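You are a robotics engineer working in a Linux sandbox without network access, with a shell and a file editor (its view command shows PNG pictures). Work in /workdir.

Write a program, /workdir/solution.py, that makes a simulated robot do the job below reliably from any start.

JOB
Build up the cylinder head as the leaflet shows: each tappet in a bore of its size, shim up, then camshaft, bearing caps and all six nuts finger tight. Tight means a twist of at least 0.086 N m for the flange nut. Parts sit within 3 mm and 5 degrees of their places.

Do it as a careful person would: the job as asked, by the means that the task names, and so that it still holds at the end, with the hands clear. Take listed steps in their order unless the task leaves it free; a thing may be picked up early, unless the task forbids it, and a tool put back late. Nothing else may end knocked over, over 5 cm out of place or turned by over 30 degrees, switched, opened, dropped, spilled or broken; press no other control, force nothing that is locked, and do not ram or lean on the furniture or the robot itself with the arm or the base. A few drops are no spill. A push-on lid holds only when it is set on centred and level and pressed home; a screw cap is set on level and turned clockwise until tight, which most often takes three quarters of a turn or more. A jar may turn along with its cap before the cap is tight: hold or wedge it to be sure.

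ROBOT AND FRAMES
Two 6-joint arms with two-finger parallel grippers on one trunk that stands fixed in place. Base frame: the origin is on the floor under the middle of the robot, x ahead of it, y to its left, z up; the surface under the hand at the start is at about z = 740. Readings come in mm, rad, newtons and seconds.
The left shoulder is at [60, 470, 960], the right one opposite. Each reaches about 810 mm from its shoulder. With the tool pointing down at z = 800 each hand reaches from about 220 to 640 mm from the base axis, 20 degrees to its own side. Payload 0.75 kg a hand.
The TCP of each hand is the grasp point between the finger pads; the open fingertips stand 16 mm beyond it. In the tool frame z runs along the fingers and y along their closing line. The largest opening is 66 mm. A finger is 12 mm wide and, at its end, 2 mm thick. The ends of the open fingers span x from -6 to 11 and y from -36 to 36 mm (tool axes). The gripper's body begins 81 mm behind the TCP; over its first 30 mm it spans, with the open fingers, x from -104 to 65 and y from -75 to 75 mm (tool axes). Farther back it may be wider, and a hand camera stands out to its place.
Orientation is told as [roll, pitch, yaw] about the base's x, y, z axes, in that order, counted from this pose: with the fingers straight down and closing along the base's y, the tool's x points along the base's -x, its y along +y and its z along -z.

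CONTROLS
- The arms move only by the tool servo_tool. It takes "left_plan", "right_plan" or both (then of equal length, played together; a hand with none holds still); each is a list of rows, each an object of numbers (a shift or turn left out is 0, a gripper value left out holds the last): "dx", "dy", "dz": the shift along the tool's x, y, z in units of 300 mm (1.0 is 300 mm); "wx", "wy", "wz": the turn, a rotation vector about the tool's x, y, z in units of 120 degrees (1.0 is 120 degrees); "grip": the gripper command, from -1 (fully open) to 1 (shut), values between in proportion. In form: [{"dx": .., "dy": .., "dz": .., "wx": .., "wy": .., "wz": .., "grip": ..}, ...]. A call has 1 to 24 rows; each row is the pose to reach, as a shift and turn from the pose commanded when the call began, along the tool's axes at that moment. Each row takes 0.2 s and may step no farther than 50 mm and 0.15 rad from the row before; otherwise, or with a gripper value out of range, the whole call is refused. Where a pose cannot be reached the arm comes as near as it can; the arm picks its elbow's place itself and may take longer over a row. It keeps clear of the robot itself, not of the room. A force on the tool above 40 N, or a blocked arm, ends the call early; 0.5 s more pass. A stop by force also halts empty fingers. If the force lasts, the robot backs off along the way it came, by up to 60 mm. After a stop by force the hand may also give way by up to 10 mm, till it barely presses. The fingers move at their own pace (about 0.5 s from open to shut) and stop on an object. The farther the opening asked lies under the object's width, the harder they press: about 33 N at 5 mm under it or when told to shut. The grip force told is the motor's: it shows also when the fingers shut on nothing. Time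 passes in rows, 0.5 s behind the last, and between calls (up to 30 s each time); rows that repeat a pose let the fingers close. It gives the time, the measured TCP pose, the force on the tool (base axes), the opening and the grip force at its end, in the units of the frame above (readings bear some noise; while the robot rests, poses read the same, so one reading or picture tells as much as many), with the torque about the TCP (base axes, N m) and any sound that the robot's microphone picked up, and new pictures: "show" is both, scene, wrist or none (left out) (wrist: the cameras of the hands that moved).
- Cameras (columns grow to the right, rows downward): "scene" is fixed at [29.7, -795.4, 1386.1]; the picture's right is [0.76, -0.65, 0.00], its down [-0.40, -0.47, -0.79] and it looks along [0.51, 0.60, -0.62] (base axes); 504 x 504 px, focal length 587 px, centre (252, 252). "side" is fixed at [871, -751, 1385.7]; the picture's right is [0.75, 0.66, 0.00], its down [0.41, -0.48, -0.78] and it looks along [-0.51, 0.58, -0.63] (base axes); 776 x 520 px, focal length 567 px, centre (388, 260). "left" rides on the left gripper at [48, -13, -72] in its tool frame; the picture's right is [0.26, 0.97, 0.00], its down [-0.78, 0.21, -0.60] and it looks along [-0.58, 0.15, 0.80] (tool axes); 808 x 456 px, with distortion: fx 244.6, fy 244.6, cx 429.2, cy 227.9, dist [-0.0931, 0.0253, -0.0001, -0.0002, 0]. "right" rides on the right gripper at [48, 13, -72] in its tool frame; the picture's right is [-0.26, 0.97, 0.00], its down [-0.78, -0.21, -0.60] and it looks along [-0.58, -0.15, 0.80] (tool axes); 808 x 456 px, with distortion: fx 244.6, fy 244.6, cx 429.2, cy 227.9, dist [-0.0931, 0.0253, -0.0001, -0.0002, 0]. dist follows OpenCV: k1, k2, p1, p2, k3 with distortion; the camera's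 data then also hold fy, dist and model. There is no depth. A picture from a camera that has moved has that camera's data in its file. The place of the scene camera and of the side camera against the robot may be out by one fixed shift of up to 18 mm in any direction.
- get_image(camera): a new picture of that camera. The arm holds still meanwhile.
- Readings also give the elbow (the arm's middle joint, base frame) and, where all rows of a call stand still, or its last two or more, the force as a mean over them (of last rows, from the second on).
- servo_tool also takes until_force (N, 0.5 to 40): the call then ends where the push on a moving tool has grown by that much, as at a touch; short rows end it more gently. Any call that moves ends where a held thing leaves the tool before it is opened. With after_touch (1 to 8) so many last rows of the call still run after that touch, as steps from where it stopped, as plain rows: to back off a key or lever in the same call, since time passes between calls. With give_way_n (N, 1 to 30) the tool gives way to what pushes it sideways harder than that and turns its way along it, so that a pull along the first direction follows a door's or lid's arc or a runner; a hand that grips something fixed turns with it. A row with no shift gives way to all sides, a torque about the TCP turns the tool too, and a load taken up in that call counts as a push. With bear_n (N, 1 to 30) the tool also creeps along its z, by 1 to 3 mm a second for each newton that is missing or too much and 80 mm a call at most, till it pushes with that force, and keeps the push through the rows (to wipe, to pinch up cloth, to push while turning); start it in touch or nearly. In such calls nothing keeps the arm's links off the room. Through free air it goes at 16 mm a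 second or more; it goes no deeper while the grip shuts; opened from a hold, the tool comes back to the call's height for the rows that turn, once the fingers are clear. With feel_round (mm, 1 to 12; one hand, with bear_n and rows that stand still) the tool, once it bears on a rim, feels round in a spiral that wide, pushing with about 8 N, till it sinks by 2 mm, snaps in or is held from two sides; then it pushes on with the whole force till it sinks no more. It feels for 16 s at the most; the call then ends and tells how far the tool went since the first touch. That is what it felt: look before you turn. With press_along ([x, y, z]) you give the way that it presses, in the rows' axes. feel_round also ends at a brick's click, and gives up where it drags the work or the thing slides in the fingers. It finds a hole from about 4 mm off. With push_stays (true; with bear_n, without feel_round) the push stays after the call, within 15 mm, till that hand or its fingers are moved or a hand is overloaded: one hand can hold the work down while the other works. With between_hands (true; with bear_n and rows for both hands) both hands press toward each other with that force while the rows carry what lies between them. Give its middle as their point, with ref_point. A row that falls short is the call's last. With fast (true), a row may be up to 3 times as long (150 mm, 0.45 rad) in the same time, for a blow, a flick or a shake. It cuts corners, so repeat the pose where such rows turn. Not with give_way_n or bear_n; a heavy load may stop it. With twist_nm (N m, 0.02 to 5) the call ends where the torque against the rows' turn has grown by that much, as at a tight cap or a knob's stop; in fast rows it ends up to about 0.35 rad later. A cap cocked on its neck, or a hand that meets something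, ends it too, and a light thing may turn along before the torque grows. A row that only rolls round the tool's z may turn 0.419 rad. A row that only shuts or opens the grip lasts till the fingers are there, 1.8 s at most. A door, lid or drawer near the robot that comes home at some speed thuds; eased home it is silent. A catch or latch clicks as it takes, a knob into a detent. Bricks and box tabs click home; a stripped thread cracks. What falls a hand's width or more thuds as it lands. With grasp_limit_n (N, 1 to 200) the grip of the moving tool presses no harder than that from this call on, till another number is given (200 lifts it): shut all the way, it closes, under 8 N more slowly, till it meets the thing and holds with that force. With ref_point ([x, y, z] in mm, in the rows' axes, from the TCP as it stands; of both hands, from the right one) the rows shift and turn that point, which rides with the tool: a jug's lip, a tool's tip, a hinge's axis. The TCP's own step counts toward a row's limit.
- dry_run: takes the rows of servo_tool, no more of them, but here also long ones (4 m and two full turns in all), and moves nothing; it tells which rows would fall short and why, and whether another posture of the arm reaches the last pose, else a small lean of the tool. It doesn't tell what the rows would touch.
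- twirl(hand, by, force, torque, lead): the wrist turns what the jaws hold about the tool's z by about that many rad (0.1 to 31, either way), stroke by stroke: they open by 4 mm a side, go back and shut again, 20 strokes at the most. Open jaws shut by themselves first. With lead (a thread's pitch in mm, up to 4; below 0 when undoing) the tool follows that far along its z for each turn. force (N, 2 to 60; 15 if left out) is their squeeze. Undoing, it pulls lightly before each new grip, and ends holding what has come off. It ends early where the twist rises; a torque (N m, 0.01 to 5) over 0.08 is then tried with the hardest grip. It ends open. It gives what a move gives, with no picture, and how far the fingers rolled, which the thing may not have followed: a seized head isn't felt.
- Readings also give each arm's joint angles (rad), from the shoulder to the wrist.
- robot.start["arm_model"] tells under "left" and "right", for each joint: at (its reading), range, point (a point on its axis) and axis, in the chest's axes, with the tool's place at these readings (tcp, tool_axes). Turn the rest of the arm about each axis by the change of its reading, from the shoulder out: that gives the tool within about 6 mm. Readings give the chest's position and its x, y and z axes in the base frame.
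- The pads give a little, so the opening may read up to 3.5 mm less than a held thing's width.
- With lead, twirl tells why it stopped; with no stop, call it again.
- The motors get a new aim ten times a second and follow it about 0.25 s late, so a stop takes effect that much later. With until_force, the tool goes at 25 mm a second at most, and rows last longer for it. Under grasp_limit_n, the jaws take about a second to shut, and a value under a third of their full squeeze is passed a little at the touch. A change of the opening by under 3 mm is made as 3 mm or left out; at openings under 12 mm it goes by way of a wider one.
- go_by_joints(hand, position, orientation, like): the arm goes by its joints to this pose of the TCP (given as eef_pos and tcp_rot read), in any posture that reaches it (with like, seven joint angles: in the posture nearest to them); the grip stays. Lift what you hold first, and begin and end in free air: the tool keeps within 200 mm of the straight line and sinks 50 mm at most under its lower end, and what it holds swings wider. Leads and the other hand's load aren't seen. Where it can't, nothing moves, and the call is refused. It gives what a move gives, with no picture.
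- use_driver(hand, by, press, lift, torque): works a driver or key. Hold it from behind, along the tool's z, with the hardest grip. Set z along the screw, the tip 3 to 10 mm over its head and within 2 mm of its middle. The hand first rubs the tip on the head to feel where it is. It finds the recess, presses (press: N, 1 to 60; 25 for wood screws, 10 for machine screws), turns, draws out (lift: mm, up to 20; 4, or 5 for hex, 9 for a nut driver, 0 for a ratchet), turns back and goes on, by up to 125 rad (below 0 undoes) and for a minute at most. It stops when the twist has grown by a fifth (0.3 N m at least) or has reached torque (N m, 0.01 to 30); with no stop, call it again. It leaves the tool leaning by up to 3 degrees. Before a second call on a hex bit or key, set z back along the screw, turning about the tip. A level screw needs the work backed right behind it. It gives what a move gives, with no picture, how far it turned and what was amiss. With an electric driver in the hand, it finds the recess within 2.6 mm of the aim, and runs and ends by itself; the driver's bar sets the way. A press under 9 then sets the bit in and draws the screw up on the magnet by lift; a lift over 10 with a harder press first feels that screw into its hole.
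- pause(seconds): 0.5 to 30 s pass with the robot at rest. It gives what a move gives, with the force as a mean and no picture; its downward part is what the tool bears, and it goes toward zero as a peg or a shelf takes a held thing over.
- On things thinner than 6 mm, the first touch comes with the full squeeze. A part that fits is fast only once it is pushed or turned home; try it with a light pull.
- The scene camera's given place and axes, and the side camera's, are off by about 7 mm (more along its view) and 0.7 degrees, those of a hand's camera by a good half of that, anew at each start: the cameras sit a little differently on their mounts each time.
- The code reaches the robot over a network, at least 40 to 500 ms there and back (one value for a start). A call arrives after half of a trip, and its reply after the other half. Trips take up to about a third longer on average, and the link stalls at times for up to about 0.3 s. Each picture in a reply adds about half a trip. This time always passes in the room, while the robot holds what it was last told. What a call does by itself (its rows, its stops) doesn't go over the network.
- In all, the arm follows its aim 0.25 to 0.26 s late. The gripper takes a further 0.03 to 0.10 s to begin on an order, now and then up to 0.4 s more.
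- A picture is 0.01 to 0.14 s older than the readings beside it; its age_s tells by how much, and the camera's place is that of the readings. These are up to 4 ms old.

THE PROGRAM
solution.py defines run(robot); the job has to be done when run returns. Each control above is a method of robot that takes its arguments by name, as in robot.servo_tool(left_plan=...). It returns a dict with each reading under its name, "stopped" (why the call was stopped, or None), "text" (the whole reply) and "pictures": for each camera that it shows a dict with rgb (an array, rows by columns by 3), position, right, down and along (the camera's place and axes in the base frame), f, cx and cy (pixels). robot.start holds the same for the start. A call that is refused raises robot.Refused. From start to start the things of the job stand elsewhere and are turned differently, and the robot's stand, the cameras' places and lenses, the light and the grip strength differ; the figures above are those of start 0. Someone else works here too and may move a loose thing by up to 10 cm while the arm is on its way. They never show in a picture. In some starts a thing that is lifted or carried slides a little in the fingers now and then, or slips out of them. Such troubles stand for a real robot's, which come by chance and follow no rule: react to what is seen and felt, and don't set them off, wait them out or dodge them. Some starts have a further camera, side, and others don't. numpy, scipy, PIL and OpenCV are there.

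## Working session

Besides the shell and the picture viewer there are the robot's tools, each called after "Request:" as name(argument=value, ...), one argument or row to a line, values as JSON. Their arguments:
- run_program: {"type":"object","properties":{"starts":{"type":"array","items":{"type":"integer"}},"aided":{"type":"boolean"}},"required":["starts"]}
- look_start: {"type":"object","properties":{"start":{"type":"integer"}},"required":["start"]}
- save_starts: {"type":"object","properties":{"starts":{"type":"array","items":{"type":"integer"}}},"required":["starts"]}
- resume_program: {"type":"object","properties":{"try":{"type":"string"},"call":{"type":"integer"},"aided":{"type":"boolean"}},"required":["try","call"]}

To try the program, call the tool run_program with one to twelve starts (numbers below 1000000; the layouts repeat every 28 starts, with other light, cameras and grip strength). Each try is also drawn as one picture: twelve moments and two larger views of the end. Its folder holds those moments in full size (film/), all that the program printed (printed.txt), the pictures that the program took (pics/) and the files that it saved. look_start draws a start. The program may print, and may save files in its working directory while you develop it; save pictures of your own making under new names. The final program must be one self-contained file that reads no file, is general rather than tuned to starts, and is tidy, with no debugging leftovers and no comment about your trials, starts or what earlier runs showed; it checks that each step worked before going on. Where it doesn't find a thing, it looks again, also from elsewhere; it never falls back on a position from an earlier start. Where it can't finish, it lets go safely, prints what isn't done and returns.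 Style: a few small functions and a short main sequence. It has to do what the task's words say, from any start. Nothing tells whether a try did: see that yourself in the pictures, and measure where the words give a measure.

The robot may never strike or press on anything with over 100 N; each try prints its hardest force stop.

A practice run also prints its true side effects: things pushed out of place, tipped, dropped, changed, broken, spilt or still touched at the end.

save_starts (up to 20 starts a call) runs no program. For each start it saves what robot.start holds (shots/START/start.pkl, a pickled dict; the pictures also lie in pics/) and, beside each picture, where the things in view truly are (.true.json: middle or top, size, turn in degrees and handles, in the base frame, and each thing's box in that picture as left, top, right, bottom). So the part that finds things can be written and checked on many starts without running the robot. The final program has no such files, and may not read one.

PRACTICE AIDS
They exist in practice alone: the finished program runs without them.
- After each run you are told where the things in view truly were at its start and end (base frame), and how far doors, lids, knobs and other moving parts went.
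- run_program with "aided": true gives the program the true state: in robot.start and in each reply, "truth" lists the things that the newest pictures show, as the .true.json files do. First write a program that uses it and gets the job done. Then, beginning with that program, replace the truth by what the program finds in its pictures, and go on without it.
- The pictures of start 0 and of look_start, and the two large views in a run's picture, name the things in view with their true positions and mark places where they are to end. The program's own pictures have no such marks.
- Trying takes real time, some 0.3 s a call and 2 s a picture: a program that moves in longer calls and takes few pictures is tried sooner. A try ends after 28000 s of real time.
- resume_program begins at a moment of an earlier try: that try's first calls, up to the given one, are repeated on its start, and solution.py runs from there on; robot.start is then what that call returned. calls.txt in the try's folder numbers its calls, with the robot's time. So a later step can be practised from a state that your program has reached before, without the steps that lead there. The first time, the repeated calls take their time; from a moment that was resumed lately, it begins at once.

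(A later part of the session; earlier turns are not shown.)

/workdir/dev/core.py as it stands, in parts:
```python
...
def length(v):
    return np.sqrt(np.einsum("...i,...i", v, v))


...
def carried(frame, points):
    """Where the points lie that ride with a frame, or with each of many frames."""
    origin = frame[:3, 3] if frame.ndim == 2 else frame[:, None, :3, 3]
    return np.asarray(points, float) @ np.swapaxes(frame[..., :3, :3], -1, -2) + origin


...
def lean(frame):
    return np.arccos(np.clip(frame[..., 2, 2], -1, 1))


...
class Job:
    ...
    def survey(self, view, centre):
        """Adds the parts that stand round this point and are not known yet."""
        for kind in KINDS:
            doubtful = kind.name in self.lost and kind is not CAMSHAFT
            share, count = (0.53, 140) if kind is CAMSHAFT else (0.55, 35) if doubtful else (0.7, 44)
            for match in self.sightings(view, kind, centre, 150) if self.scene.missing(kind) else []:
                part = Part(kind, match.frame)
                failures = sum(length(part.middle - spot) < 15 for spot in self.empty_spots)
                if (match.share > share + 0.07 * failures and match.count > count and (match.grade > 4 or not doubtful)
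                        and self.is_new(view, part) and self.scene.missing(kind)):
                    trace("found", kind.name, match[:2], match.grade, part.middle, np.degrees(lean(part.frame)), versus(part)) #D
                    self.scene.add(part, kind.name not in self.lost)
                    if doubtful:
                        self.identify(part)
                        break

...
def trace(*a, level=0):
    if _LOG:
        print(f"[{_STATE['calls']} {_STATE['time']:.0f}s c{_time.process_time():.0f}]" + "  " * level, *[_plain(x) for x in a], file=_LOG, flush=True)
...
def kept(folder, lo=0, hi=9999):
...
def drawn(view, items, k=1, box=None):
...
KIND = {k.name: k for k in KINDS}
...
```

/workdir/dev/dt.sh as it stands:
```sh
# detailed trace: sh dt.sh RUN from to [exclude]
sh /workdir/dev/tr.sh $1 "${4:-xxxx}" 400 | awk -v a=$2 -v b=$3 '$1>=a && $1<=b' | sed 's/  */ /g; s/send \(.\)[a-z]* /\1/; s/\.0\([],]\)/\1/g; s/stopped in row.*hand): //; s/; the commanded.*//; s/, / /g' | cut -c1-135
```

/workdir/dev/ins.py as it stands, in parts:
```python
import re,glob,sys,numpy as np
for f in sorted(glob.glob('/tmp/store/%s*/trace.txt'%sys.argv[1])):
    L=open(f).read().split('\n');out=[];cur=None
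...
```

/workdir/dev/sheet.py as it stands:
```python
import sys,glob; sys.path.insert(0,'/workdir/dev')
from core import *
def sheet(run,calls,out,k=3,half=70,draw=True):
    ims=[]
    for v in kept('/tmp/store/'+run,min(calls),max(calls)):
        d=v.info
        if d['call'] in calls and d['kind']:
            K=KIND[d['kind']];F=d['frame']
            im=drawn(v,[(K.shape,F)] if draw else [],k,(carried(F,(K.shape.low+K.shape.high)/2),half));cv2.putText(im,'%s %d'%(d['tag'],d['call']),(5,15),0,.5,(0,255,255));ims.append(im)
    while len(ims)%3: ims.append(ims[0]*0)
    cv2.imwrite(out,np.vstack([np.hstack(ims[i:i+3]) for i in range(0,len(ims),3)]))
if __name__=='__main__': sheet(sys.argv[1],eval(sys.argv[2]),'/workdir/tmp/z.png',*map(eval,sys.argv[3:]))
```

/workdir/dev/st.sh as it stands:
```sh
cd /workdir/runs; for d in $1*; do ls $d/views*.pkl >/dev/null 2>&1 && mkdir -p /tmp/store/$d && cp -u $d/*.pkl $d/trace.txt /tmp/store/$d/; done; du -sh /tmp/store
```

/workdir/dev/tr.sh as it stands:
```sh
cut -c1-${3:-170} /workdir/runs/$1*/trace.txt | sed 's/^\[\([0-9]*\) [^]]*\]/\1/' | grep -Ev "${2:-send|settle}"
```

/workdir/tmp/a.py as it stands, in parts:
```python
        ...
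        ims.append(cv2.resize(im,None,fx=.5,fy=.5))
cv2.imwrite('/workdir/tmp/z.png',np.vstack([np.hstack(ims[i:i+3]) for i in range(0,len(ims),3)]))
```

Request:
run_program(
  starts=[30,39,49,45,29,35],
  aided=true,
)

```text
start 30: the program ran to its end; ended at 736 s after 329 calls; force stops 0; side effects: none; picture: runs/034_start30/film.png
truly, at the start (base frame, mm): large tappet middle [382.0, 295.0, 757.0], turned -102.0 degrees; small tappet middle [368.0, 226.0, 757.0], turned -102.0 degrees; large tappet middle [307.0, 239.0, 757.0], turned -102.0 degrees; small tappet middle [443.0, 282.0, 757.0], turned -102.0 degrees; large tappet middle [321.0, 308.0, 757.0], turned -102.0 degrees; small tappet middle [428.0, 214.0, 757.0], turned -102.0 degrees; camshaft middle [293.0, -45.0, 780.0], turned -93.0 degrees; bearing cap middle [532.0, -298.0, 754.0], turned -94.0 degrees; bearing cap middle [528.0, -356.0, 754.0], turned -94.0 degrees; bearing cap middle [524.0, -414.0, 754.0], turned -94.0 degrees; flange nut middle [453.0, -293.0, 750.0], turned -94.0 degrees; flange nut middle [407.0, -290.0, 750.0], turned -94.0 degrees; flange nut middle [449.0, -351.0, 750.0], turned -94.0 degrees; flange nut middle [403.0, -347.0, 750.0], turned -94.0 degrees; flange nut middle [445.0, -408.0, 750.0], turned -94.0 degrees; flange nut middle [399.0, -405.0, 750.0], turned -94.0 degrees
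truly, at the end (base frame, mm): large tappet middle [382.0, 295.0, 757.0], turned -102.0 degrees; small tappet middle [404.0, 425.0, 753.0], turned 108.0 degrees; large tappet middle [307.0, 239.0, 757.0], turned -102.0 degrees; small tappet middle [443.0, 282.0, 757.0], turned -102.0 degrees; large tappet middle [321.0, 308.0, 757.0], turned -102.0 degrees; small tappet middle [428.0, 214.0, 757.0], turned -102.0 degrees; camshaft middle [293.0, -45.0, 780.0], turned -93.0 degrees; bearing cap middle [532.0, -298.0, 754.0], turned -94.0 degrees; bearing cap middle [528.0, -356.0, 754.0], turned -94.0 degrees; bearing cap middle [525.0, -412.0, 754.0], turned -94.0 degrees; flange nut middle [473.0, -152.0, 876.0], turned 153.0 degrees; flange nut middle [408.0, -289.0, 750.0], turned -94.0 degrees; flange nut middle [379.0, -523.0, 746.0], turned 80.0 degrees; flange nut middle [404.0, -347.0, 750.0], turned -94.0 degrees; flange nut middle [445.0, -408.0, 750.0], turned -94.0 degrees; flange nut middle [400.0, -405.0, 750.0], turned -94.0 degrees

start 39: the program ran to its end; ended at 537 s after 312 calls; force stops 0; side effects: ch nut2 is still touched; picture: runs/034_start39/film.png
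truly, at the start (base frame, mm): large tappet middle [531.0, 259.0, 757.0], turned -71.0 degrees; small tappet middle [554.0, 193.0, 757.0], turned -71.0 degrees; large tappet middle [496.0, 173.0, 757.0], turned -71.0 degrees; small tappet middle [590.0, 279.0, 757.0], turned -71.0 degrees; large tappet middle [473.0, 239.0, 757.0], turned -71.0 degrees; small tappet middle [613.0, 213.0, 757.0], turned -71.0 degrees; camshaft middle [458.0, -117.0, 780.0], turned -91.0 degrees; bearing cap middle [628.0, -371.0, 754.0], turned -98.0 degrees; bearing cap middle [620.0, -429.0, 754.0], turned -98.0 degrees; bearing cap middle [612.0, -486.0, 754.0], turned -98.0 degrees; flange nut middle [550.0, -361.0, 750.0], turned -98.0 degrees; flange nut middle [504.0, -355.0, 750.0], turned -98.0 degrees; flange nut middle [542.0, -418.0, 750.0], turned -98.0 degrees; flange nut middle [496.0, -412.0, 750.0], turned -98.0 degrees; flange nut middle [534.0, -476.0, 750.0], turned -98.0 degrees; flange nut middle [488.0, -469.0, 750.0], turned -98.0 degrees
truly, at the end (base frame, mm): large tappet middle [531.0, 259.0, 757.0], turned -71.0 degrees; small tappet middle [554.0, 193.0, 757.0], turned -71.0 degrees; large tappet middle [496.0, 173.0, 757.0], turned -71.0 degrees; small tappet middle [590.0, 279.0, 757.0], turned -71.0 degrees; large tappet middle [473.0, 239.0, 757.0], turned -71.0 degrees; small tappet middle [613.0, 213.0, 757.0], turned -71.0 degrees; camshaft middle [458.0, -117.0, 780.0], turned -91.0 degrees; bearing cap middle [605.0, -368.0, 754.0], turned -96.0 degrees; bearing cap middle [623.0, -428.0, 754.0], turned -98.0 degrees; bearing cap middle [615.0, -485.0, 754.0], turned -98.0 degrees; flange nut middle [553.0, -359.0, 750.0], turned -98.0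 degrees; flange nut middle [507.0, -353.0, 750.0], turned -98.0 degrees; flange nut middle [502.0, -415.0, 783.0], turned 9.0 degrees; flange nut middle [623.0, -202.0, 876.0], turned -68.0 degrees; flange nut middle [536.0, -474.0, 750.0], turned -98.0 degrees; flange nut middle [491.0, -468.0, 750.0], turned -98.0 degrees

start 49: the program ran to its end; ended at 497 s after 191 calls; force stops 0; side effects: none; picture: runs/034_start49/film.png
truly, at the start (base frame, mm): large tappet middle [633.0, 400.0, 757.0], turned -96.0 degrees; small tappet middle [625.0, 331.0, 757.0], turned -96.0 degrees; large tappet middle [564.0, 338.0, 757.0], turned -96.0 degrees; small tappet middle [695.0, 393.0, 757.0], turned -96.0 degrees; large tappet middle [572.0, 407.0, 757.0], turned -96.0 degrees; small tappet middle [687.0, 324.0, 757.0], turned -96.0 degrees; camshaft middle [464.0, 7.0, 780.0], turned -91.0 degrees; bearing cap middle [610.0, -254.0, 754.0], turned -101.0 degrees; bearing cap middle [599.0, -311.0, 754.0], turned -101.0 degrees; bearing cap middle [588.0, -368.0, 754.0], turned -101.0 degrees; flange nut middle [533.0, -239.0, 750.0], turned -101.0 degrees; flange nut middle [488.0, -230.0, 750.0], turned -101.0 degrees; flange nut middle [522.0, -296.0, 750.0], turned -101.0 degrees; flange nut middle [477.0, -287.0, 750.0], turned -101.0 degrees; flange nut middle [511.0, -353.0, 750.0], turned -101.0 degrees; flange nut middle [466.0, -344.0, 750.0], turned -101.0 degrees
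truly, at the end (base frame, mm): large tappet middle [633.0, 400.0, 757.0], turned -96.0 degrees; small tappet middle [625.0, 331.0, 757.0], turned -96.0 degrees; large tappet middle [564.0, 337.0, 757.0], turned -96.0 degrees; small tappet middle [695.0, 393.0, 757.0], turned -96.0 degrees; large tappet middle [572.0, 408.0, 757.0], turned -5.0 degrees; small tappet middle [687.0, 324.0, 757.0], turned -96.0 degrees; camshaft middle [464.0, 7.0, 780.0], turned -91.0 degrees; bearing cap middle [595.0, -251.0, 754.0], turned -103.0 degrees; bearing cap middle [599.0, -311.0, 754.0], turned -101.0 degrees; bearing cap middle [588.0, -368.0, 754.0], turned -101.0 degrees; flange nut middle [533.0, -239.0, 750.0], turned -101.0 degrees; flange nut middle [488.0, -230.0, 750.0], turned -101.0 degrees; flange nut middle [531.0, -299.0, 751.0], turned -105.0 degrees; flange nut middle [477.0, -287.0, 750.0], turned -101.0 degrees; flange nut middle [511.0, -353.0, 750.0], turned -101.0 degrees; flange nut middle [466.0, -344.0, 750.0], turned -101.0 degrees

start 45: the program ran to its end; ended at 909 s after 532 calls; force stops 0; side effects: ch nut4 is still touched; picture: runs/034_start45/film.png
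truly, at the start (base frame, mm): large tappet middle [489.0, 373.0, 757.0], turned -105.0 degrees; small tappet middle [470.0, 305.0, 757.0], turned -105.0 degrees; large tappet middle [410.0, 322.0, 757.0], turned -105.0 degrees; small tappet middle [548.0, 356.0, 757.0], turned -105.0 degrees; large tappet middle [429.0, 389.0, 757.0], turned -105.0 degrees; small tappet middle [530.0, 289.0, 757.0], turned -105.0 degrees; camshaft middle [338.0, 2.0, 780.0], turned -101.0 degrees; bearing cap middle [478.0, -288.0, 754.0], turned -93.0 degrees; bearing cap middle [475.0, -346.0, 754.0], turned -93.0 degrees; bearing cap middle [472.0, -404.0, 754.0], turned -93.0 degrees; flange nut middle [399.0, -284.0, 750.0], turned -93.0 degrees; flange nut middle [353.0, -281.0, 750.0], turned -93.0 degrees; flange nut middle [396.0, -342.0, 750.0], turned -93.0 degrees; flange nut middle [350.0, -339.0, 750.0], turned -93.0 degrees; flange nut middle [393.0, -400.0, 750.0], turned -93.0 degrees; flange nut middle [347.0, -397.0, 750.0], turned -93.0 degrees
truly, at the end (base frame, mm): large tappet middle [489.0, 373.0, 757.0], turned -105.0 degrees; small tappet middle [470.0, 305.0, 757.0], turned -105.0 degrees; large tappet middle [410.0, 322.0, 757.0], turned -105.0 degrees; small tappet middle [548.0, 356.0, 757.0], turned -105.0 degrees; large tappet middle [336.0, 479.0, 753.0], turned -100.0 degrees; small tappet middle [530.0, 289.0, 757.0], turned -105.0 degrees; camshaft middle [338.0, 2.0, 780.0], turned -101.0 degrees; bearing cap middle [343.0, -504.0, 750.0], turned -179.0 degrees; bearing cap middle [476.0, -346.0, 754.0], turned -93.0 degrees; bearing cap middle [473.0, -404.0, 754.0], turned -93.0 degrees; flange nut middle [401.0, -284.0, 750.0],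 turned -93.0 degrees; flange nut middle [355.0, -282.0, 750.0], turned -93.0 degrees; flange nut middle [523.0, -102.0, 876.0], turned 49.0 degrees; flange nut middle [350.0, -341.0, 750.0], turned -93.0 degrees; flange nut middle [388.0, -404.0, 787.0], turned 14.0 degrees; flange nut middle [348.0, -397.0, 750.0], turned -93.0 degrees

start 29: the program ran to its end; ended at 597 s after 290 calls; force stops 0; side effects: none; picture: runs/034_start29/film.png
truly, at the start (base frame, mm): large tappet middle [408.0, 280.0, 757.0], turned -100.0 degrees; small tappet middle [396.0, 211.0, 757.0], turned -100.0 degrees; large tappet middle [335.0, 222.0, 757.0], turned -100.0 degrees; small tappet middle [469.0, 269.0, 757.0], turned -100.0 degrees; large tappet middle [347.0, 291.0, 757.0], turned -100.0 degrees; small tappet middle [457.0, 200.0, 757.0], turned -100.0 degrees; camshaft middle [543.0, -148.0, 763.0], turned -94.0 degrees; bearing cap middle [450.0, -435.0, 754.0], turned -118.0 degrees; bearing cap middle [422.0, -486.0, 754.0], turned -118.0 degrees; bearing cap middle [395.0, -537.0, 754.0], turned -118.0 degrees; flange nut middle [380.0, -397.0, 750.0], turned -118.0 degrees; flange nut middle [340.0, -375.0, 750.0], turned -118.0 degrees; flange nut middle [353.0, -448.0, 750.0], turned -118.0 degrees; flange nut middle [312.0, -426.0, 750.0], turned -118.0 degrees; flange nut middle [325.0, -499.0, 750.0], turned -118.0 degrees; flange nut middle [285.0, -478.0, 750.0], turned -118.0 degrees
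truly, at the end (base frame, mm): large tappet middle [408.0, 280.0, 757.0], turned -100.0 degrees; small tappet middle [396.0, 211.0, 757.0], turned -100.0 degrees; large tappet middle [335.0, 222.0, 757.0], turned -100.0 degrees; small tappet middle [469.0, 269.0, 757.0], turned -100.0 degrees; large tappet middle [350.0, 296.0, 761.0], turned -30.0 degrees; small tappet middle [457.0, 200.0, 757.0], turned -100.0 degrees; camshaft middle [543.0, -148.0, 763.0], turned -94.0 degrees; bearing cap middle [450.0, -435.0, 754.0], turned -118.0 degrees; bearing cap middle [422.0, -486.0, 754.0], turned -118.0 degrees; bearing cap middle [395.0, -537.0, 754.0], turned -118.0 degrees; flange nut middle [380.0, -397.0, 750.0], turned -118.0 degrees; flange nut middle [340.0, -375.0, 750.0], turned -118.0 degrees; flange nut middle [353.0, -445.0, 751.0], turned 179.0 degrees; flange nut middle [312.0, -426.0, 750.0], turned -118.0 degrees; flange nut middle [372.0, -525.0, 770.0], turned -28.0 degrees; flange nut middle [285.0, -478.0, 750.0], turned -118.0 degrees

start 35: the program ran to its end; ended at 450 s after 174 calls; force stops 0; side effects: none; picture: runs/034_start35/film.png
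truly, at the start (base frame, mm): large tappet middle [388.0, 378.0, 757.0], turned -80.0 degrees; small tappet middle [401.0, 309.0, 757.0], turned -80.0 degrees; large tappet middle [340.0, 298.0, 757.0], turned -80.0 degrees; small tappet middle [449.0, 389.0, 757.0], turned -80.0 degrees; large tappet middle [327.0, 367.0, 757.0], turned -80.0 degrees; small tappet middle [462.0, 320.0, 757.0], turned -80.0 degrees; camshaft middle [365.0, 62.0, 780.0], turned -89.0 degrees; bearing cap middle [527.0, -175.0, 754.0], turned -72.0 degrees; bearing cap middle [546.0, -230.0, 754.0], turned -72.0 degrees; bearing cap middle [564.0, -285.0, 754.0], turned -72.0 degrees; flange nut middle [452.0, -200.0, 750.0], turned -72.0 degrees; flange nut middle [409.0, -215.0, 750.0], turned -72.0 degrees; flange nut middle [471.0, -255.0, 750.0], turned -72.0 degrees; flange nut middle [427.0, -270.0, 750.0], turned -72.0 degrees; flange nut middle [489.0, -310.0, 750.0], turned -72.0 degrees; flange nut middle [445.0, -325.0, 750.0], turned -72.0 degrees
truly, at the end (base frame, mm): large tappet middle [389.0, 376.0, 757.0], turned -82.0 degrees; small tappet middle [401.0, 309.0, 757.0], turned -80.0 degrees; large tappet middle [340.0, 298.0, 757.0], turned -80.0 degrees; small tappet middle [449.0, 389.0, 757.0], turned -80.0 degrees; large tappet middle [327.0, 367.0, 757.0], turned -80.0 degrees; small tappet middle [462.0, 320.0, 757.0], turned -80.0 degrees; camshaft middle [365.0, 62.0, 780.0], turned -89.0 degrees; bearing cap middle [527.0, -175.0, 754.0], turned -72.0 degrees; bearing cap middle [546.0, -230.0, 754.0], turned -72.0 degrees; bearing cap middle [552.0, -289.0, 754.0], turned -71.0 degrees; flange nut middle [470.0, -200.0, 751.0], turned -18.0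 degrees; flange nut middle [409.0, -215.0, 750.0], turned -72.0 degrees; flange nut middle [471.0, -255.0, 750.0], turned -72.0 degrees; flange nut middle [427.0, -270.0, 750.0], turned -72.0 degrees; flange nut middle [489.0, -310.0, 750.0], turned -72.0 degrees; flange nut middle [428.0, -300.0, 750.0], turned -73.0 degrees
```

```bash
cd /workdir; sh dev/st.sh 034; cat > dev/rc.sh <<'E'
for d in /workdir/runs/$1*; do echo "== $(basename $d)"; sed -n '/TOPPLE/,$p' $d/trace.txt | grep -E "TOPPLE|IDENT|PLAN|STOP|TROUBLE|END|found|BARE" | sed 's/^\[\([0-9]*\) [^]]*\]/\1/; s/TRUE \[\([^]]*\)\] yaw [^ ]* tilt \([^ ]*\) off/T\2/; s/flange //; s/bearing //; s/  */ /g; s/TROUBLE the/!/' | cut -c1-110; done
E
sh dev/rc.sh 034_start3
```

```text
1.2G	/tmp/store
== 034_start30
58 TOPPLE nut 50 115
63 found nut (58, 0.74) 7.19 [443 -349.4 750.7] 82.29 T95 [-1. 2.6 -0.3]
66 IDENTIFIED (58, 0.75) 13.24 [444.5 -351.6 749.3] 91.02 T95 [ 0.5 0.4 -1.7]
68 BARE ['[380 -520 742]']
68 PLAN nut [441.7 -346.3 749.4] right 1.43 tilt -60 FALLEN
80 STOP relay [379.6 -522 744.5] lean 20.0 0 hand 34.6 40.0
101 IDENTIFIED (74, 0.88) 29.37 [379.2 -521.3 746.1] 0.88 T0 [0.2 1.7 0.1]
116 TOPPLE small tappet 50 70
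121 found small tappet (61, 0.98) 18.82 [367 230.9 756.1] 89.4 T90 [-3. 1.9 -1.9]
125 NOT IDENTIFIED
127 found small tappet (55, 0.89) 14.58 [368.3 228.5 753.2] 91.73 T90 [-1.7 -0.5 -4.8]
130 IDENTIFIED (59, 0.98) 13.52 [370.7 230.9 753.8] 89.56 T90 [ 0.7 1.9 -4.2]
132 BARE ['[400 420 742]']
132 PLAN small tappet [362 220.6 753.7] left 1.39 tilt -60 FALLEN
145 STOP relay [400 424.6 746.7] lean 20.0 0 hand 29.25 40.0
167 IDENTIFIED (85, 0.97) 27.28 [400.6 425.5 754.7] 0.68 T0 [-3.4 0.5 1.7]
180 TOPPLE cap 45 5
186 found cap (92, 1.0) 45.03 [524.8 -409.5 752] 0.86 T0 [-0.2 2.5 -2. ]
189 IDENTIFIED (92, 1.0) 43.23 [524.7 -410.3 753.6] 0.39 T0 [-0.3 1.7 -0.4]
203 TOPPLE nut 45 60
208 found nut (47, 0.62) 9.35 [449.8 -285.8 749.8] 88.7 T91 [-0.2 1.2 -1.2]
211 IDENTIFIED (60, 0.77) 14.14 [451.8 -284.4 748] 88.91 T91 [ 1.8 2.6 -3. ]
213 BARE ['[320 -500 742]']
213 PLAN nut [454.4 -289.8 747.9] right 2.44 tilt -90 FALLEN
227 STOP relay [452.7 -284 748] lean 90.0 0 hand 15.38 0.0
256 PLAN nut [456.5 -283.6 752.9] right 1.39 tilt -60 FALLEN
270 ! fingers did not close on the nut
271 PLAN nut [456.1 -284.8 754.3] right 2.33 tilt -60 FALLEN
275 ! nut is not where it was
281 found nut (50, 0.64) 5.31 [444 -266.5 749.8] 87.24 T95 [-1. -0.5 -1.2]
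284 IDENTIFIED (70, 0.9) 20.2 [444.1 -265.9 751.6] 92.21 T95 [-0.9 0.1 0.6]
286 BARE []
286 PLAN nut [445.7 -260.1 751.8] right 1.48 tilt -50 FALLEN
299 STOP relay [450.3 -350.4 743.9] lean 20.0 0 hand 44.16 30.0
308 ! nut has slid in the fingers
309 PLAN nut [451.2 -348.6 745.4] right 1.03 tilt 5 
309 STOP seat [472.4 -150.9 868.2] lean 0.0 0 hand 31.37 28.13
== 034_start35
72 TOPPLE large tappet 50 70
78 found large tappet (49, 0.82) 10.39 [391.7 380.3 759] 93.28 T90 [ 1.7 -1.7 -2. ]
81 IDENTIFIED (50, 0.86) 9.46 [393.2 380.6 756.1] 91.49 T90 [ 3.2 -1.4 -4.9]
83 BARE ['[360 500 742]']
83 PLAN large tappet [390.5 367.4 756.4] left 1.4 tilt 50 FALLEN
97 ! large tappet has slid in the fingers
98 PLAN large tappet [388.5 369.9 795.7] left 1.68 tilt 40 FALLEN
98 STOP relay [389.3 372.3 748.3] lean 20.0 0 hand 38.83 22.37
116 IDENTIFIED (83, 0.93) 26.92 [390.8 375.5 756.5] 0.28 T0 [ 1.8 -0.5 -0.5]
128 TOPPLE cap 25 45
134 found cap (92, 1.0) 32.33 [553.1 -291 751.7] 0.79 T0 [ 1.1 -2. -2.3]
137 IDENTIFIED (90, 0.98) 31.24 [552.8 -291.3 752.9] 0.84 T0 [ 0.8 -2.3 -1.1]
151 TOPPLE nut 50 65
156 found nut (48, 0.63) 6.75 [472.1 -202.5 749] 87.32 T91 [ 2.1 -2.5 -2. ]
160 NOT IDENTIFIED
163 found nut (56, 0.72) 10.62 [472.3 -202.5 749.3] 88.99 T91 [ 2.3 -2.5 -1.7]
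166 NOT IDENTIFIED
== 034_start39
57 TOPPLE nut 50 115
63 found nut (67, 0.62) 9.8 [485.2 -409.4 748.8] 95.83 T91 [-8.8 -3.4 -2.2]
66 NOT IDENTIFIED
68 found nut (69, 0.63) 10.89 [486.5 -411 747.8] 96.95 T91 [-7.5 -5. -3.2]
71 IDENTIFIED (55, 0.71) 13.02 [487.3 -411.1 752.4] 86.55 T91 [-6.7 -5.1 1.4]
74 BARE []
74 PLAN nut [485.8 -405.3 752] right 1.58 tilt 50 FALLEN
87 ! fingers missed the nut
91 BARE []
91 PLAN nut [484.5 -404.2 749.9] right 1.65 tilt 60 FALLEN
114 STOP relay [488 -413.9 744.2] lean 20.0 0 hand 31.72 40.0
127 ! nut has slid in the fingers
128 PLAN nut [493.1 -417.8 744.5] right 1.18 tilt 20 
128 STOP seat [618.5 -207.4 869] lean 0.0 0 hand 45.29 34.89
131 ! nut has slid in the fingers
132 PLAN nut [613.1 -207 901] right 1.78 tilt 40 
132 STOP seat [618.5 -207.4 869] lean 0.0 0 hand 35.11 65.4
134 ! nut has slid in the fingers
135 PLAN nut [617.7 -206.8 900.1] right 1.17 tilt 20 
135 STOP seat [618.5 -207.4 869] lean 0.0 0 hand 65.38 47.03
176 ! fingers missed the small tappet
180 found small tappet (71, 0.85) 22.72 [553.9 187.5 758.8] 177.55 T0 [-0.1 -5.5 1.8]
184 IDENTIFIED (79, 0.89) 22.12 [554.3 188.2 757.9] 0.08 T0 [ 0.3 -4.8 0.9]
200 TOPPLE cap 50 60
205 found cap (92, 1.0) 44.57 [598.8 -372.4 752.5] 0.17 T0 [-5.2 -4.4 -1.5]
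208 IDENTIFIED (92, 1.0) 42.41 [597.9 -373.2 753.2] 0.25 T0 [-6.1 -5.2 -0.8]
223 TOPPLE nut 50 90
228 found nut (48, 0.62) 5.76 [562.8 -420.4 749.1] 90.37 T91 [-5.2 -5.4 -1.9]
231 NOT IDENTIFIED
233 found nut (73, 0.65) 8.38 [562.5 -419.6 748.7] 87.96 T91 [-5.5 -4.6 -2.3]
236 NOT IDENTIFIED
238 found nut (83, 0.75) 10.47 [562.8 -419.3 749.1] 85.69 T91 [-5.2 -4.3 -1.9]
241 IDENTIFIED (80, 0.71) 9.25 [561.8 -420.1 749.7] 87.99 T91 [-6.2 -5.1 -1.3]
243 BARE []
243 PLAN nut [559 -425.4 749.5] right 1.82 tilt 70 FALLEN
263 ! nut has slid in the fingers
264 PLAN nut [555.7 -430 790.2] right 2.83 tilt -100 FALLEN
264 STOP relay [490.1 -409.7 748.9] lean 90.0 0 hand 19.37 10.18
275 PLAN nut [491.4 -410.2 752.5] right 1.42 tilt -50 FALLEN
304 STOP relay [489 -417.7 744.2] lean 20.0 0 hand 51.45 30.0
307 ! nut has slid in the fingers
308 PLAN nut [494.5 -420.6 776.7] left inf tilt -40 
308 TROUBLE no room for the hand with the nut
309 PLAN nut [494.5 -420.6 776.7] left inf tilt -40 
309 TROUBLE no room for the hand with the nut
310 PLAN nut [494.5 -420.6 776.7] left inf tilt -40 
310 TROUBLE no room for the hand with the nut
311 PLAN nut [494.5 -420.6 776.7] left inf tilt -40 
311 TROUBLE no room for the hand with the nut
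```

```bash
cd /workdir && sh dev/rc.sh 034_start[24] | grep -v "found\|BARE" | cut -c1-80 | awk 'length($0)>0' | head -120; cat > dev/idv.py <<'E'
from core import *
import sys,glob
ims=[]
for run in sorted(glob.glob('/tmp/store/%s*'%sys.argv[1])):
    for v in kept(run):
        d=v.info
        if d['tag']=='identify':
            K=KIND[d['kind']];t=min((t for t in d['truth'] if t['name']==K.name),key=lambda t:length(t['centre']-d['guess'][:3,3]))
            if t['tilt']<3 and lean(d['frame'])<.1: continue
            c=carried(d['guess'],K.shape.middle);r={'f':30,'b':90}.get(K.name[0],60);v.blinds=v.blinds[:1]
            im=cv2.resize(drawn(v,[(K.shape,d['frame'])],180//r,(c,r)),(180,180),interpolation=cv2.INTER_AREA);cv2.putText(im,'%s %d T%d'%(run[-2:],d['call'],t['tilt']),(2,12),0,.4,(0,255,255));ims.append(im)
while len(ims)%8: ims.append(0*ims[0])
cv2.imwrite('/workdir/tmp/z.png',np.vstack([np.hstack(ims[i:i+8]) for i in range(0,len(ims),8)]))
E
dev/py idv.py 034
```

```text
== 034_start29
55 TOPPLE nut 50 115
65 IDENTIFIED (56, 0.74) 14.15 [349.2 -523 750.1] 84.24 T95 [ 0.2 1. -0.9]
68 PLAN nut [350.5 -528.8 749.5] right 2.04 tilt 50 FALLEN
80 ! nut has slid in the fingers
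81 PLAN nut [350.1 -526.7 787.7] right 1.6 tilt -40 FALLEN
81 STOP relay [365.6 -236.1 813.9] lean 20.0 0 hand 27.02 20.37
85 ! nut has slid in the fingers
86 PLAN nut [366.8 -240 840.5] right 1.42 tilt 20 FALLEN
86 STOP relay [364.9 -236.4 813.9] lean 20.0 0 hand 20.39 41.04
92 ! nut has slid in the fingers
93 PLAN nut [364.7 -233.3 821.4] right 1.07 tilt 15 
93 STOP seat [420.4 -200.1 867.3] lean 0.0 0 hand 41.03 60.8
98 ! nut has slid in the fingers
99 PLAN nut [427 -205 897.3] right 1.0 tilt 0 
99 STOP seat [420.4 -200.1 867.3] lean 0.0 0 hand 61.14 55.47
104 ! nut has slid in the fingers
105 PLAN nut [420.3 -201.2 896.1] right 1.0 tilt 0 
105 STOP seat [420.4 -200.1 867.3] lean 0.0 0 hand 55.7 65.42
112 ! nut has slid in the fingers
127 TOPPLE large tappet 50 70
130 PLAN nut [334.8 -430.8 1001.1] right 1.08 tilt 40 FALLEN
130 STOP relay [365.6 -236.1 813.9] lean 20.0 0 hand 19.97 36.98
136 ! nut has slid in the fingers
137 PLAN nut [367.2 -237.3 824.2] left inf tilt -40 
137 TROUBLE no room for the hand with the nut
138 PLAN nut [367.2 -237.3 824.2] left inf tilt -40 
138 TROUBLE no room for the hand with the nut
139 PLAN nut [367.2 -237.3 824.2] left inf tilt -40 
139 TROUBLE no room for the hand with the nut
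140 PLAN nut [367.2 -237.3 824.2] left inf tilt -40 
140 TROUBLE no room for the hand with the nut
141 PLAN nut [367.2 -237.3 824.2] left inf tilt -40 
141 TROUBLE no room for the hand with the nut
155 ! fingers missed the cap
155 PLAN nut [387.2 -532.4 746.7] right 1.0 tilt 0 
155 STOP seat [397.4 -200.2 842.3] lean 0.0 0 hand 34.83 57.07
215 ! nut would not go down
216 PLAN nut [401.2 -199.2 862] right 1.0 tilt 0 
216 STOP seat [397.4 -200.2 842.3] lean 0.0 0 hand 56.7 57.07
222 ! nut has slid in the fingers
223 PLAN nut [395.7 -199.7 880.2] right 1.0 tilt 0 
223 STOP seat [397.4 -200.2 842.3] lean 0.0 0 hand 57.28 57.78
245 ! nut is gone
254 IDENTIFIED (66, 0.72) 20.44 [392.5 -534.7 753.1] 4.07 T0 [-2.5 2.3 -0.9]
268 TOPPLE nut 50 115
276 NOT IDENTIFIED
== 034_start45
57 TOPPLE nut 50 115
65 NOT IDENTIFIED
70 IDENTIFIED (65, 0.83) 14.0 [388.9 -354.1 750] 95.46 T98 [ 0.9 -1.1 -1. ]
72 PLAN nut [384.3 -350.3 750.6] right 1.63 tilt 60 FALLEN
78 ! nut has turned
82 PLAN nut [382.6 -352.2 751.6] right 1.65 tilt -60 FALLEN
94 STOP relay [339.6 -502 744.5] lean 20.0 0 hand 37.3 40.0
116 ! nut has slid in the fingers
117 PLAN nut [340.5 -501.1 743.2] right 1.13 tilt -15 
117 STOP seat [526.3 -105.9 869.9] lean 0.0 0 hand 38.18 51.56
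151 TOPPLE large tappet 50 70
160 IDENTIFIED (47, 0.81) 11.22 [435.8 380 757.8] 90.56 T90 [ 8.8 -5. -3.2]
162 PLAN large tappet [433 366.8 758] left 1.39 tilt -60 FALLEN
179 STOP relay [320 395.4 747.5] lean 20.0 0 hand 30.32 40.0
197 IDENTIFIED (78, 0.95) 22.32 [316.9 397 751] 178.21 T180 [ 5.9 -2. -2. ]
200 PLAN large tappet [317.3 396.9 764.5] left 3.12 tilt 140 FALLEN
213 STOP relay [432.3 373.6 759.9] lean 90.0 0 hand 40.68 50.0
225 PLAN large tappet [434.2 373.5 761.6] left 1.38 tilt -60 FALLEN
240 STOP relay [340 484.6 747.5] lean 20.0 0 hand 28.13 40.0
270 IDENTIFIED (89, 0.99) 33.67 [339.9 475.7 753.6] 0.41 T0 [ 3.9 -3.3 0.6]
282 TOPPLE cap 50 70
290 IDENTIFIED (91, 0.95) 38.7 [526.1 -297 760.2] 168.59 T169 [ 1.1 -4. 0.2]
293 PLAN cap [524.1 -297 770] right 3.34 tilt 140 FALLEN
306 STOP relay [469.2 -287 775.1] lean 90.0 0 hand 29.13 50.0
319 PLAN cap [470.5 -286.1 776.1] right 1.45 tilt -60 FALLEN
335 STOP relay [340 -496.6 752.6] lean 20.0 0 hand 30.34 40.0
352 IDENTIFIED (92, 1.0) 45.45 [340.3 -506.6 750.5] 0.31 T0 [-2.7 -2.6 0.5]
367 TOPPLE nut 50 115
376 IDENTIFIED (60, 0.79) 14.14 [427.4 -431.2 754.4] 92.92 T95 [-3.6 -4.2 3.4]
378 PLAN nut [432.6 -428.2 754.7] right 1.61 tilt 50 FALLEN
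394 ! fingers missed the nut
399 PLAN nut [436.2 -428.2 755.7] right 2.03 tilt -50 FALLEN
414 ! fingers missed the nut
418 PLAN nut [433.4 -427.2 753.5] right 2.17 tilt -60 FALLEN
436 ! fingers missed the nut
440 PLAN nut [434.3 -425.7 753.3] right 2.6 tilt 50 FALLEN
459 STOP relay [398.1 -350.7 748.9] lean 90.0 0 hand 23.84 10.0
471 PLAN nut [398.4 -350.8 753.9] right 1.4 tilt 50 FALLEN
487 ! fingers missed the nut
488 PLAN nut [403.2 -346.7 752.8] right 1.56 tilt -60 FALLEN
505 ! nut has slid in the fingers
506 PLAN nut [405.3 -344.9 791.8] right 1.97 tilt 70 FALLEN
506 STOP relay [390.4 -398.5 749] lean 90.0 0 hand 36.82 40.0
518 PLAN nut [390.6 -399.8 753.9] right 1.41 tilt 50 FALLEN
531 ! nut has slid in the fingers
== 034_start49
58 TOPPLE nut 50 85
67 NOT IDENTIFIED
72 NOT IDENTIFIED
81 NOT IDENTIFIED
95 TOPPLE large tappet 50 70
104 IDENTIFIED (47, 0.84) 10.49 [572.6 407.5 761.1] 91.04 T90 [0.6 4.5 0.1]
107 NOT IDENTIFIED
109 PLAN large tappet [581.3 397.2 761.4] left 1.47 tilt 50 FALLEN
122 STOP relay [420.8 404.5 747.5] lean 20.0 0 hand 38.89 30.0
127 ! large tappet has slid in the fingers
128 PLAN large tappet [420.1 408.7 774.5] left 3.09 tilt 50 
128 STOP relay [572.8 409.8 742.2] lean 0.0 0 hand 32.92 52.06
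159 TOPPLE cap 50 55
168 IDENTIFIED (92, 1.0) 38.27 [599.7 -248.9 753.1] 0.11 T0 [ 4.7 2.1 -0.9]
171 ! nut has turned
177 IDENTIFIED (80, 0.95) 20.17 [537.8 -236.1 748.5] 0.72 T0 [ 4.8 2.9 -1.5]
189 NOT IDENTIFIED
```

View /workdir/tmp/z.png

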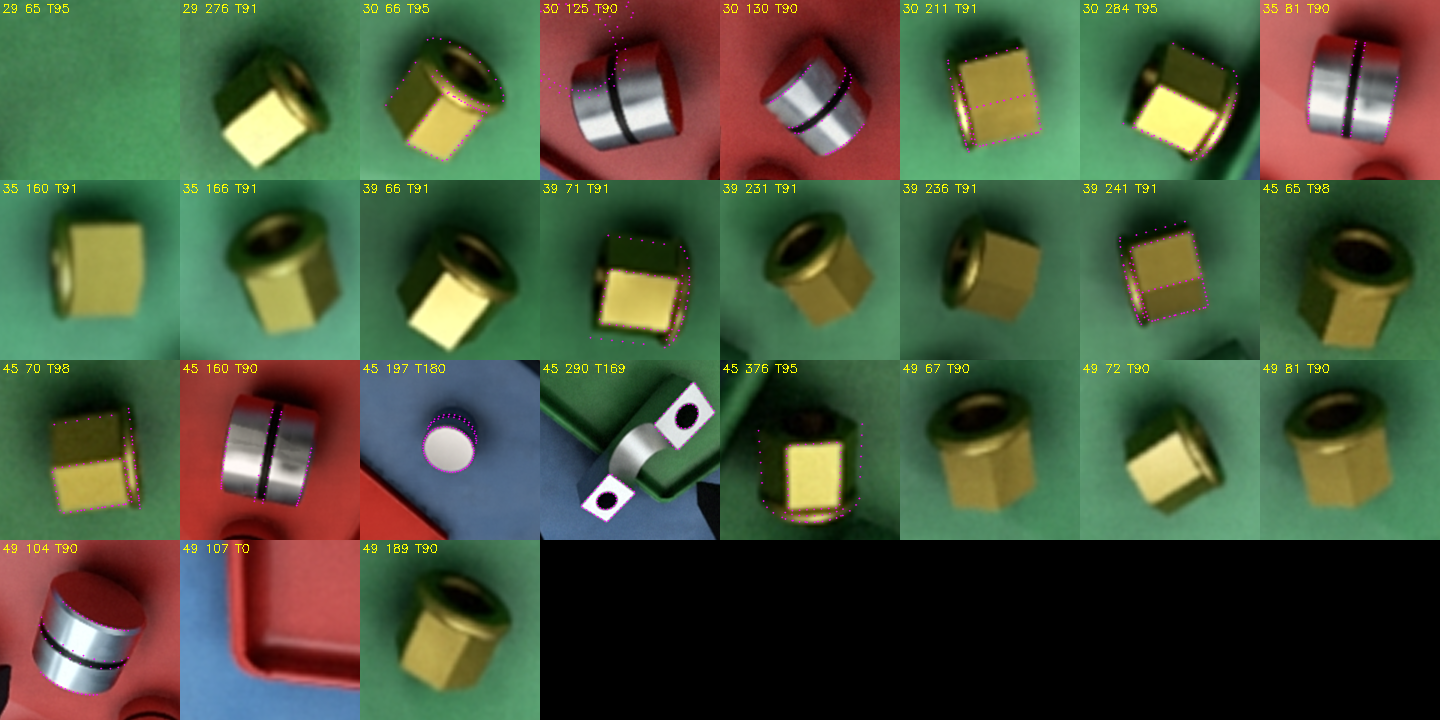

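```bash
cd /workdir && sh dev/dt.sh 034_start45 378 414 "send" | cut -c1-110; sh dev/dt.sh 034_start30 80 101 "send" | cut -c1-100; dev/py sheet.py 034_start45 "(383,384,385,386,387,388,394,402,403,404,405,406,407,414,436,487)" 4 55
```

```text
378 BARE []
378 PLAN flange nut [432.6 -428.2 754.7] right 1.61 tilt 50 FALLEN
378 cross right 780 [417.1 -437.5 806.9]
382 locate (57 0.75) [0.6 -0.7 0.1 -0.9 0.3 -2.2]
385 locate (62 0.82) [0.8 -1.3 -0.1 -0.8 0.1 0.6]
385 centre [0 0.4 8.7]
385 lower [0 0.4 8.7] strain 0.27
386 lower [1 0.2 4.4] strain 0.0
387 lower [1.9 -0.1 3.9] strain 8.86
388 lower [2.5 -0.2 3.8] strain 16.93
388 centre [2.5 -0.2 3.8]
389 centre [2.6 -0.2 3.8]
390 centre [2.6 0.4 3.7]
391 centre [2.7 0.3 3.7]
392 centre [2.9 0.2 3.7]
394 locate (63 0.81) [-0.2 -2.2 0.8 0.8 1.3 -1.6]
394 grasp error [-0.2 -3.3 -0.5 -3.5 0.2 2.4] TRUE [432 -427 751] yaw 29.0 tilt 95 off [-1. -4. 4.8]
394 TROUBLE the fingers missed the flange nut
395 cross right 800 [331.7 -417.4 950.7]
399 BARE []
399 PLAN flange nut [436.2 -428.2 755.7] right 2.03 tilt -50 FALLEN
399 cross right 780 [428 -439.9 811]
402 locate (61 0.8) [4.1 -2.2 0.2 -0.8 0.2 3.6]
405 locate (50 0.69) [0.9 -2.1 2 -0.6 -1.3 0.4]
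405 centre [0.7 -0.5 11.4]
405 lower [0.7 -0.5 11.4] strain 0.0
406 lower [2 0.4 8.4] strain 1.0
407 lower [3.1 0.6 7.8] strain 8.0
408 lower [3.4 0.3 7.6] strain 16.48
408 centre [3.4 0.3 7.6]
409 centre [3.4 0.4 7.8]
410 centre [3.2 0.5 8]
411 centre [2.9 0.6 8.4]
412 centre [2.3 0.2 8.6]
414 locate (44 0.6) [-0.6 -1.9 0.6 -1.8 0.2 -1.8]
414 grasp error [1.9 -1.2 1 6.9 -2.1 6.3] TRUE [432 -424 751] yaw 26.0 tilt 95 off [-4. -5.7 1.9]
414 TROUBLE the fingers missed the flange nut
80 in hand (53 0.82) [0.1 0.7 -0.1 -1.1 -0.4 -0] w 14.0 lean 95.27 TRUE [446 -352 787] yaw 110.0 til
80 STOP relay [379.6 -522 744.5] lean 20.0 0 hand 34.6 40.0
80 cross right 780 [377.7 -531 783.3]
83 in hand (66 0.99) [0 -0.4 -0.9 0.5 -0.1 -2.5] w 14.0 lean 18.66 TRUE [380 -522 772] yaw 78.0 tilt
85 in hand (66 0.99) [0.2 -0.4 -1.3 0.6 -0 -2.8] w 14.0 lean 19.91 TRUE [380 -523 758] yaw 79.0 tilt
85 centre [1 -0.7 5.5]
85 lower [1 -0.7 10.5] strain 1.63
86 lower [0.1 0.5 4.8] strain 0.0
87 lower [0.1 0.3 1.1] strain 0.61
88 lower [0.5 -0.2 0.8] strain 2.1
89 lower [0.6 -0.2 0.8] strain 3.25
90 lower [0.9 -0.3 0.7] strain 3.52
91 lower [0.9 -0.3 0.6] strain 4.37
92 lower [0.9 -0.2 0.6] strain 0.0
93 lower [0.9 -0.2 0.5] strain 0.0
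94 in hand (67 0.99) [0 -3.3 -1.6 0.5 -0 -2.6] w 14.0 lean 16.89 TRUE [380 -523 748] yaw 80.0 tilt 1
94 lowered [-0.2 3.1 -0.3 -0.8 0.9 -1.2]
96 cross right 820 [377.2 -533.1 796.6]
100 LOST flange nut [380.6 -521.9 743.1] TRUE [379 -523 746] yaw 80.0 tilt 0 off [1.9 3.1 2.7]
101 IDENTIFIED (74 0.88) 29.37 [379.2 -521.3 746.1] 0.88 TRUE [379 -523 746] yaw 80.0 tilt 0 off [0.
101 cross right 780 [330 -430 1030]
```

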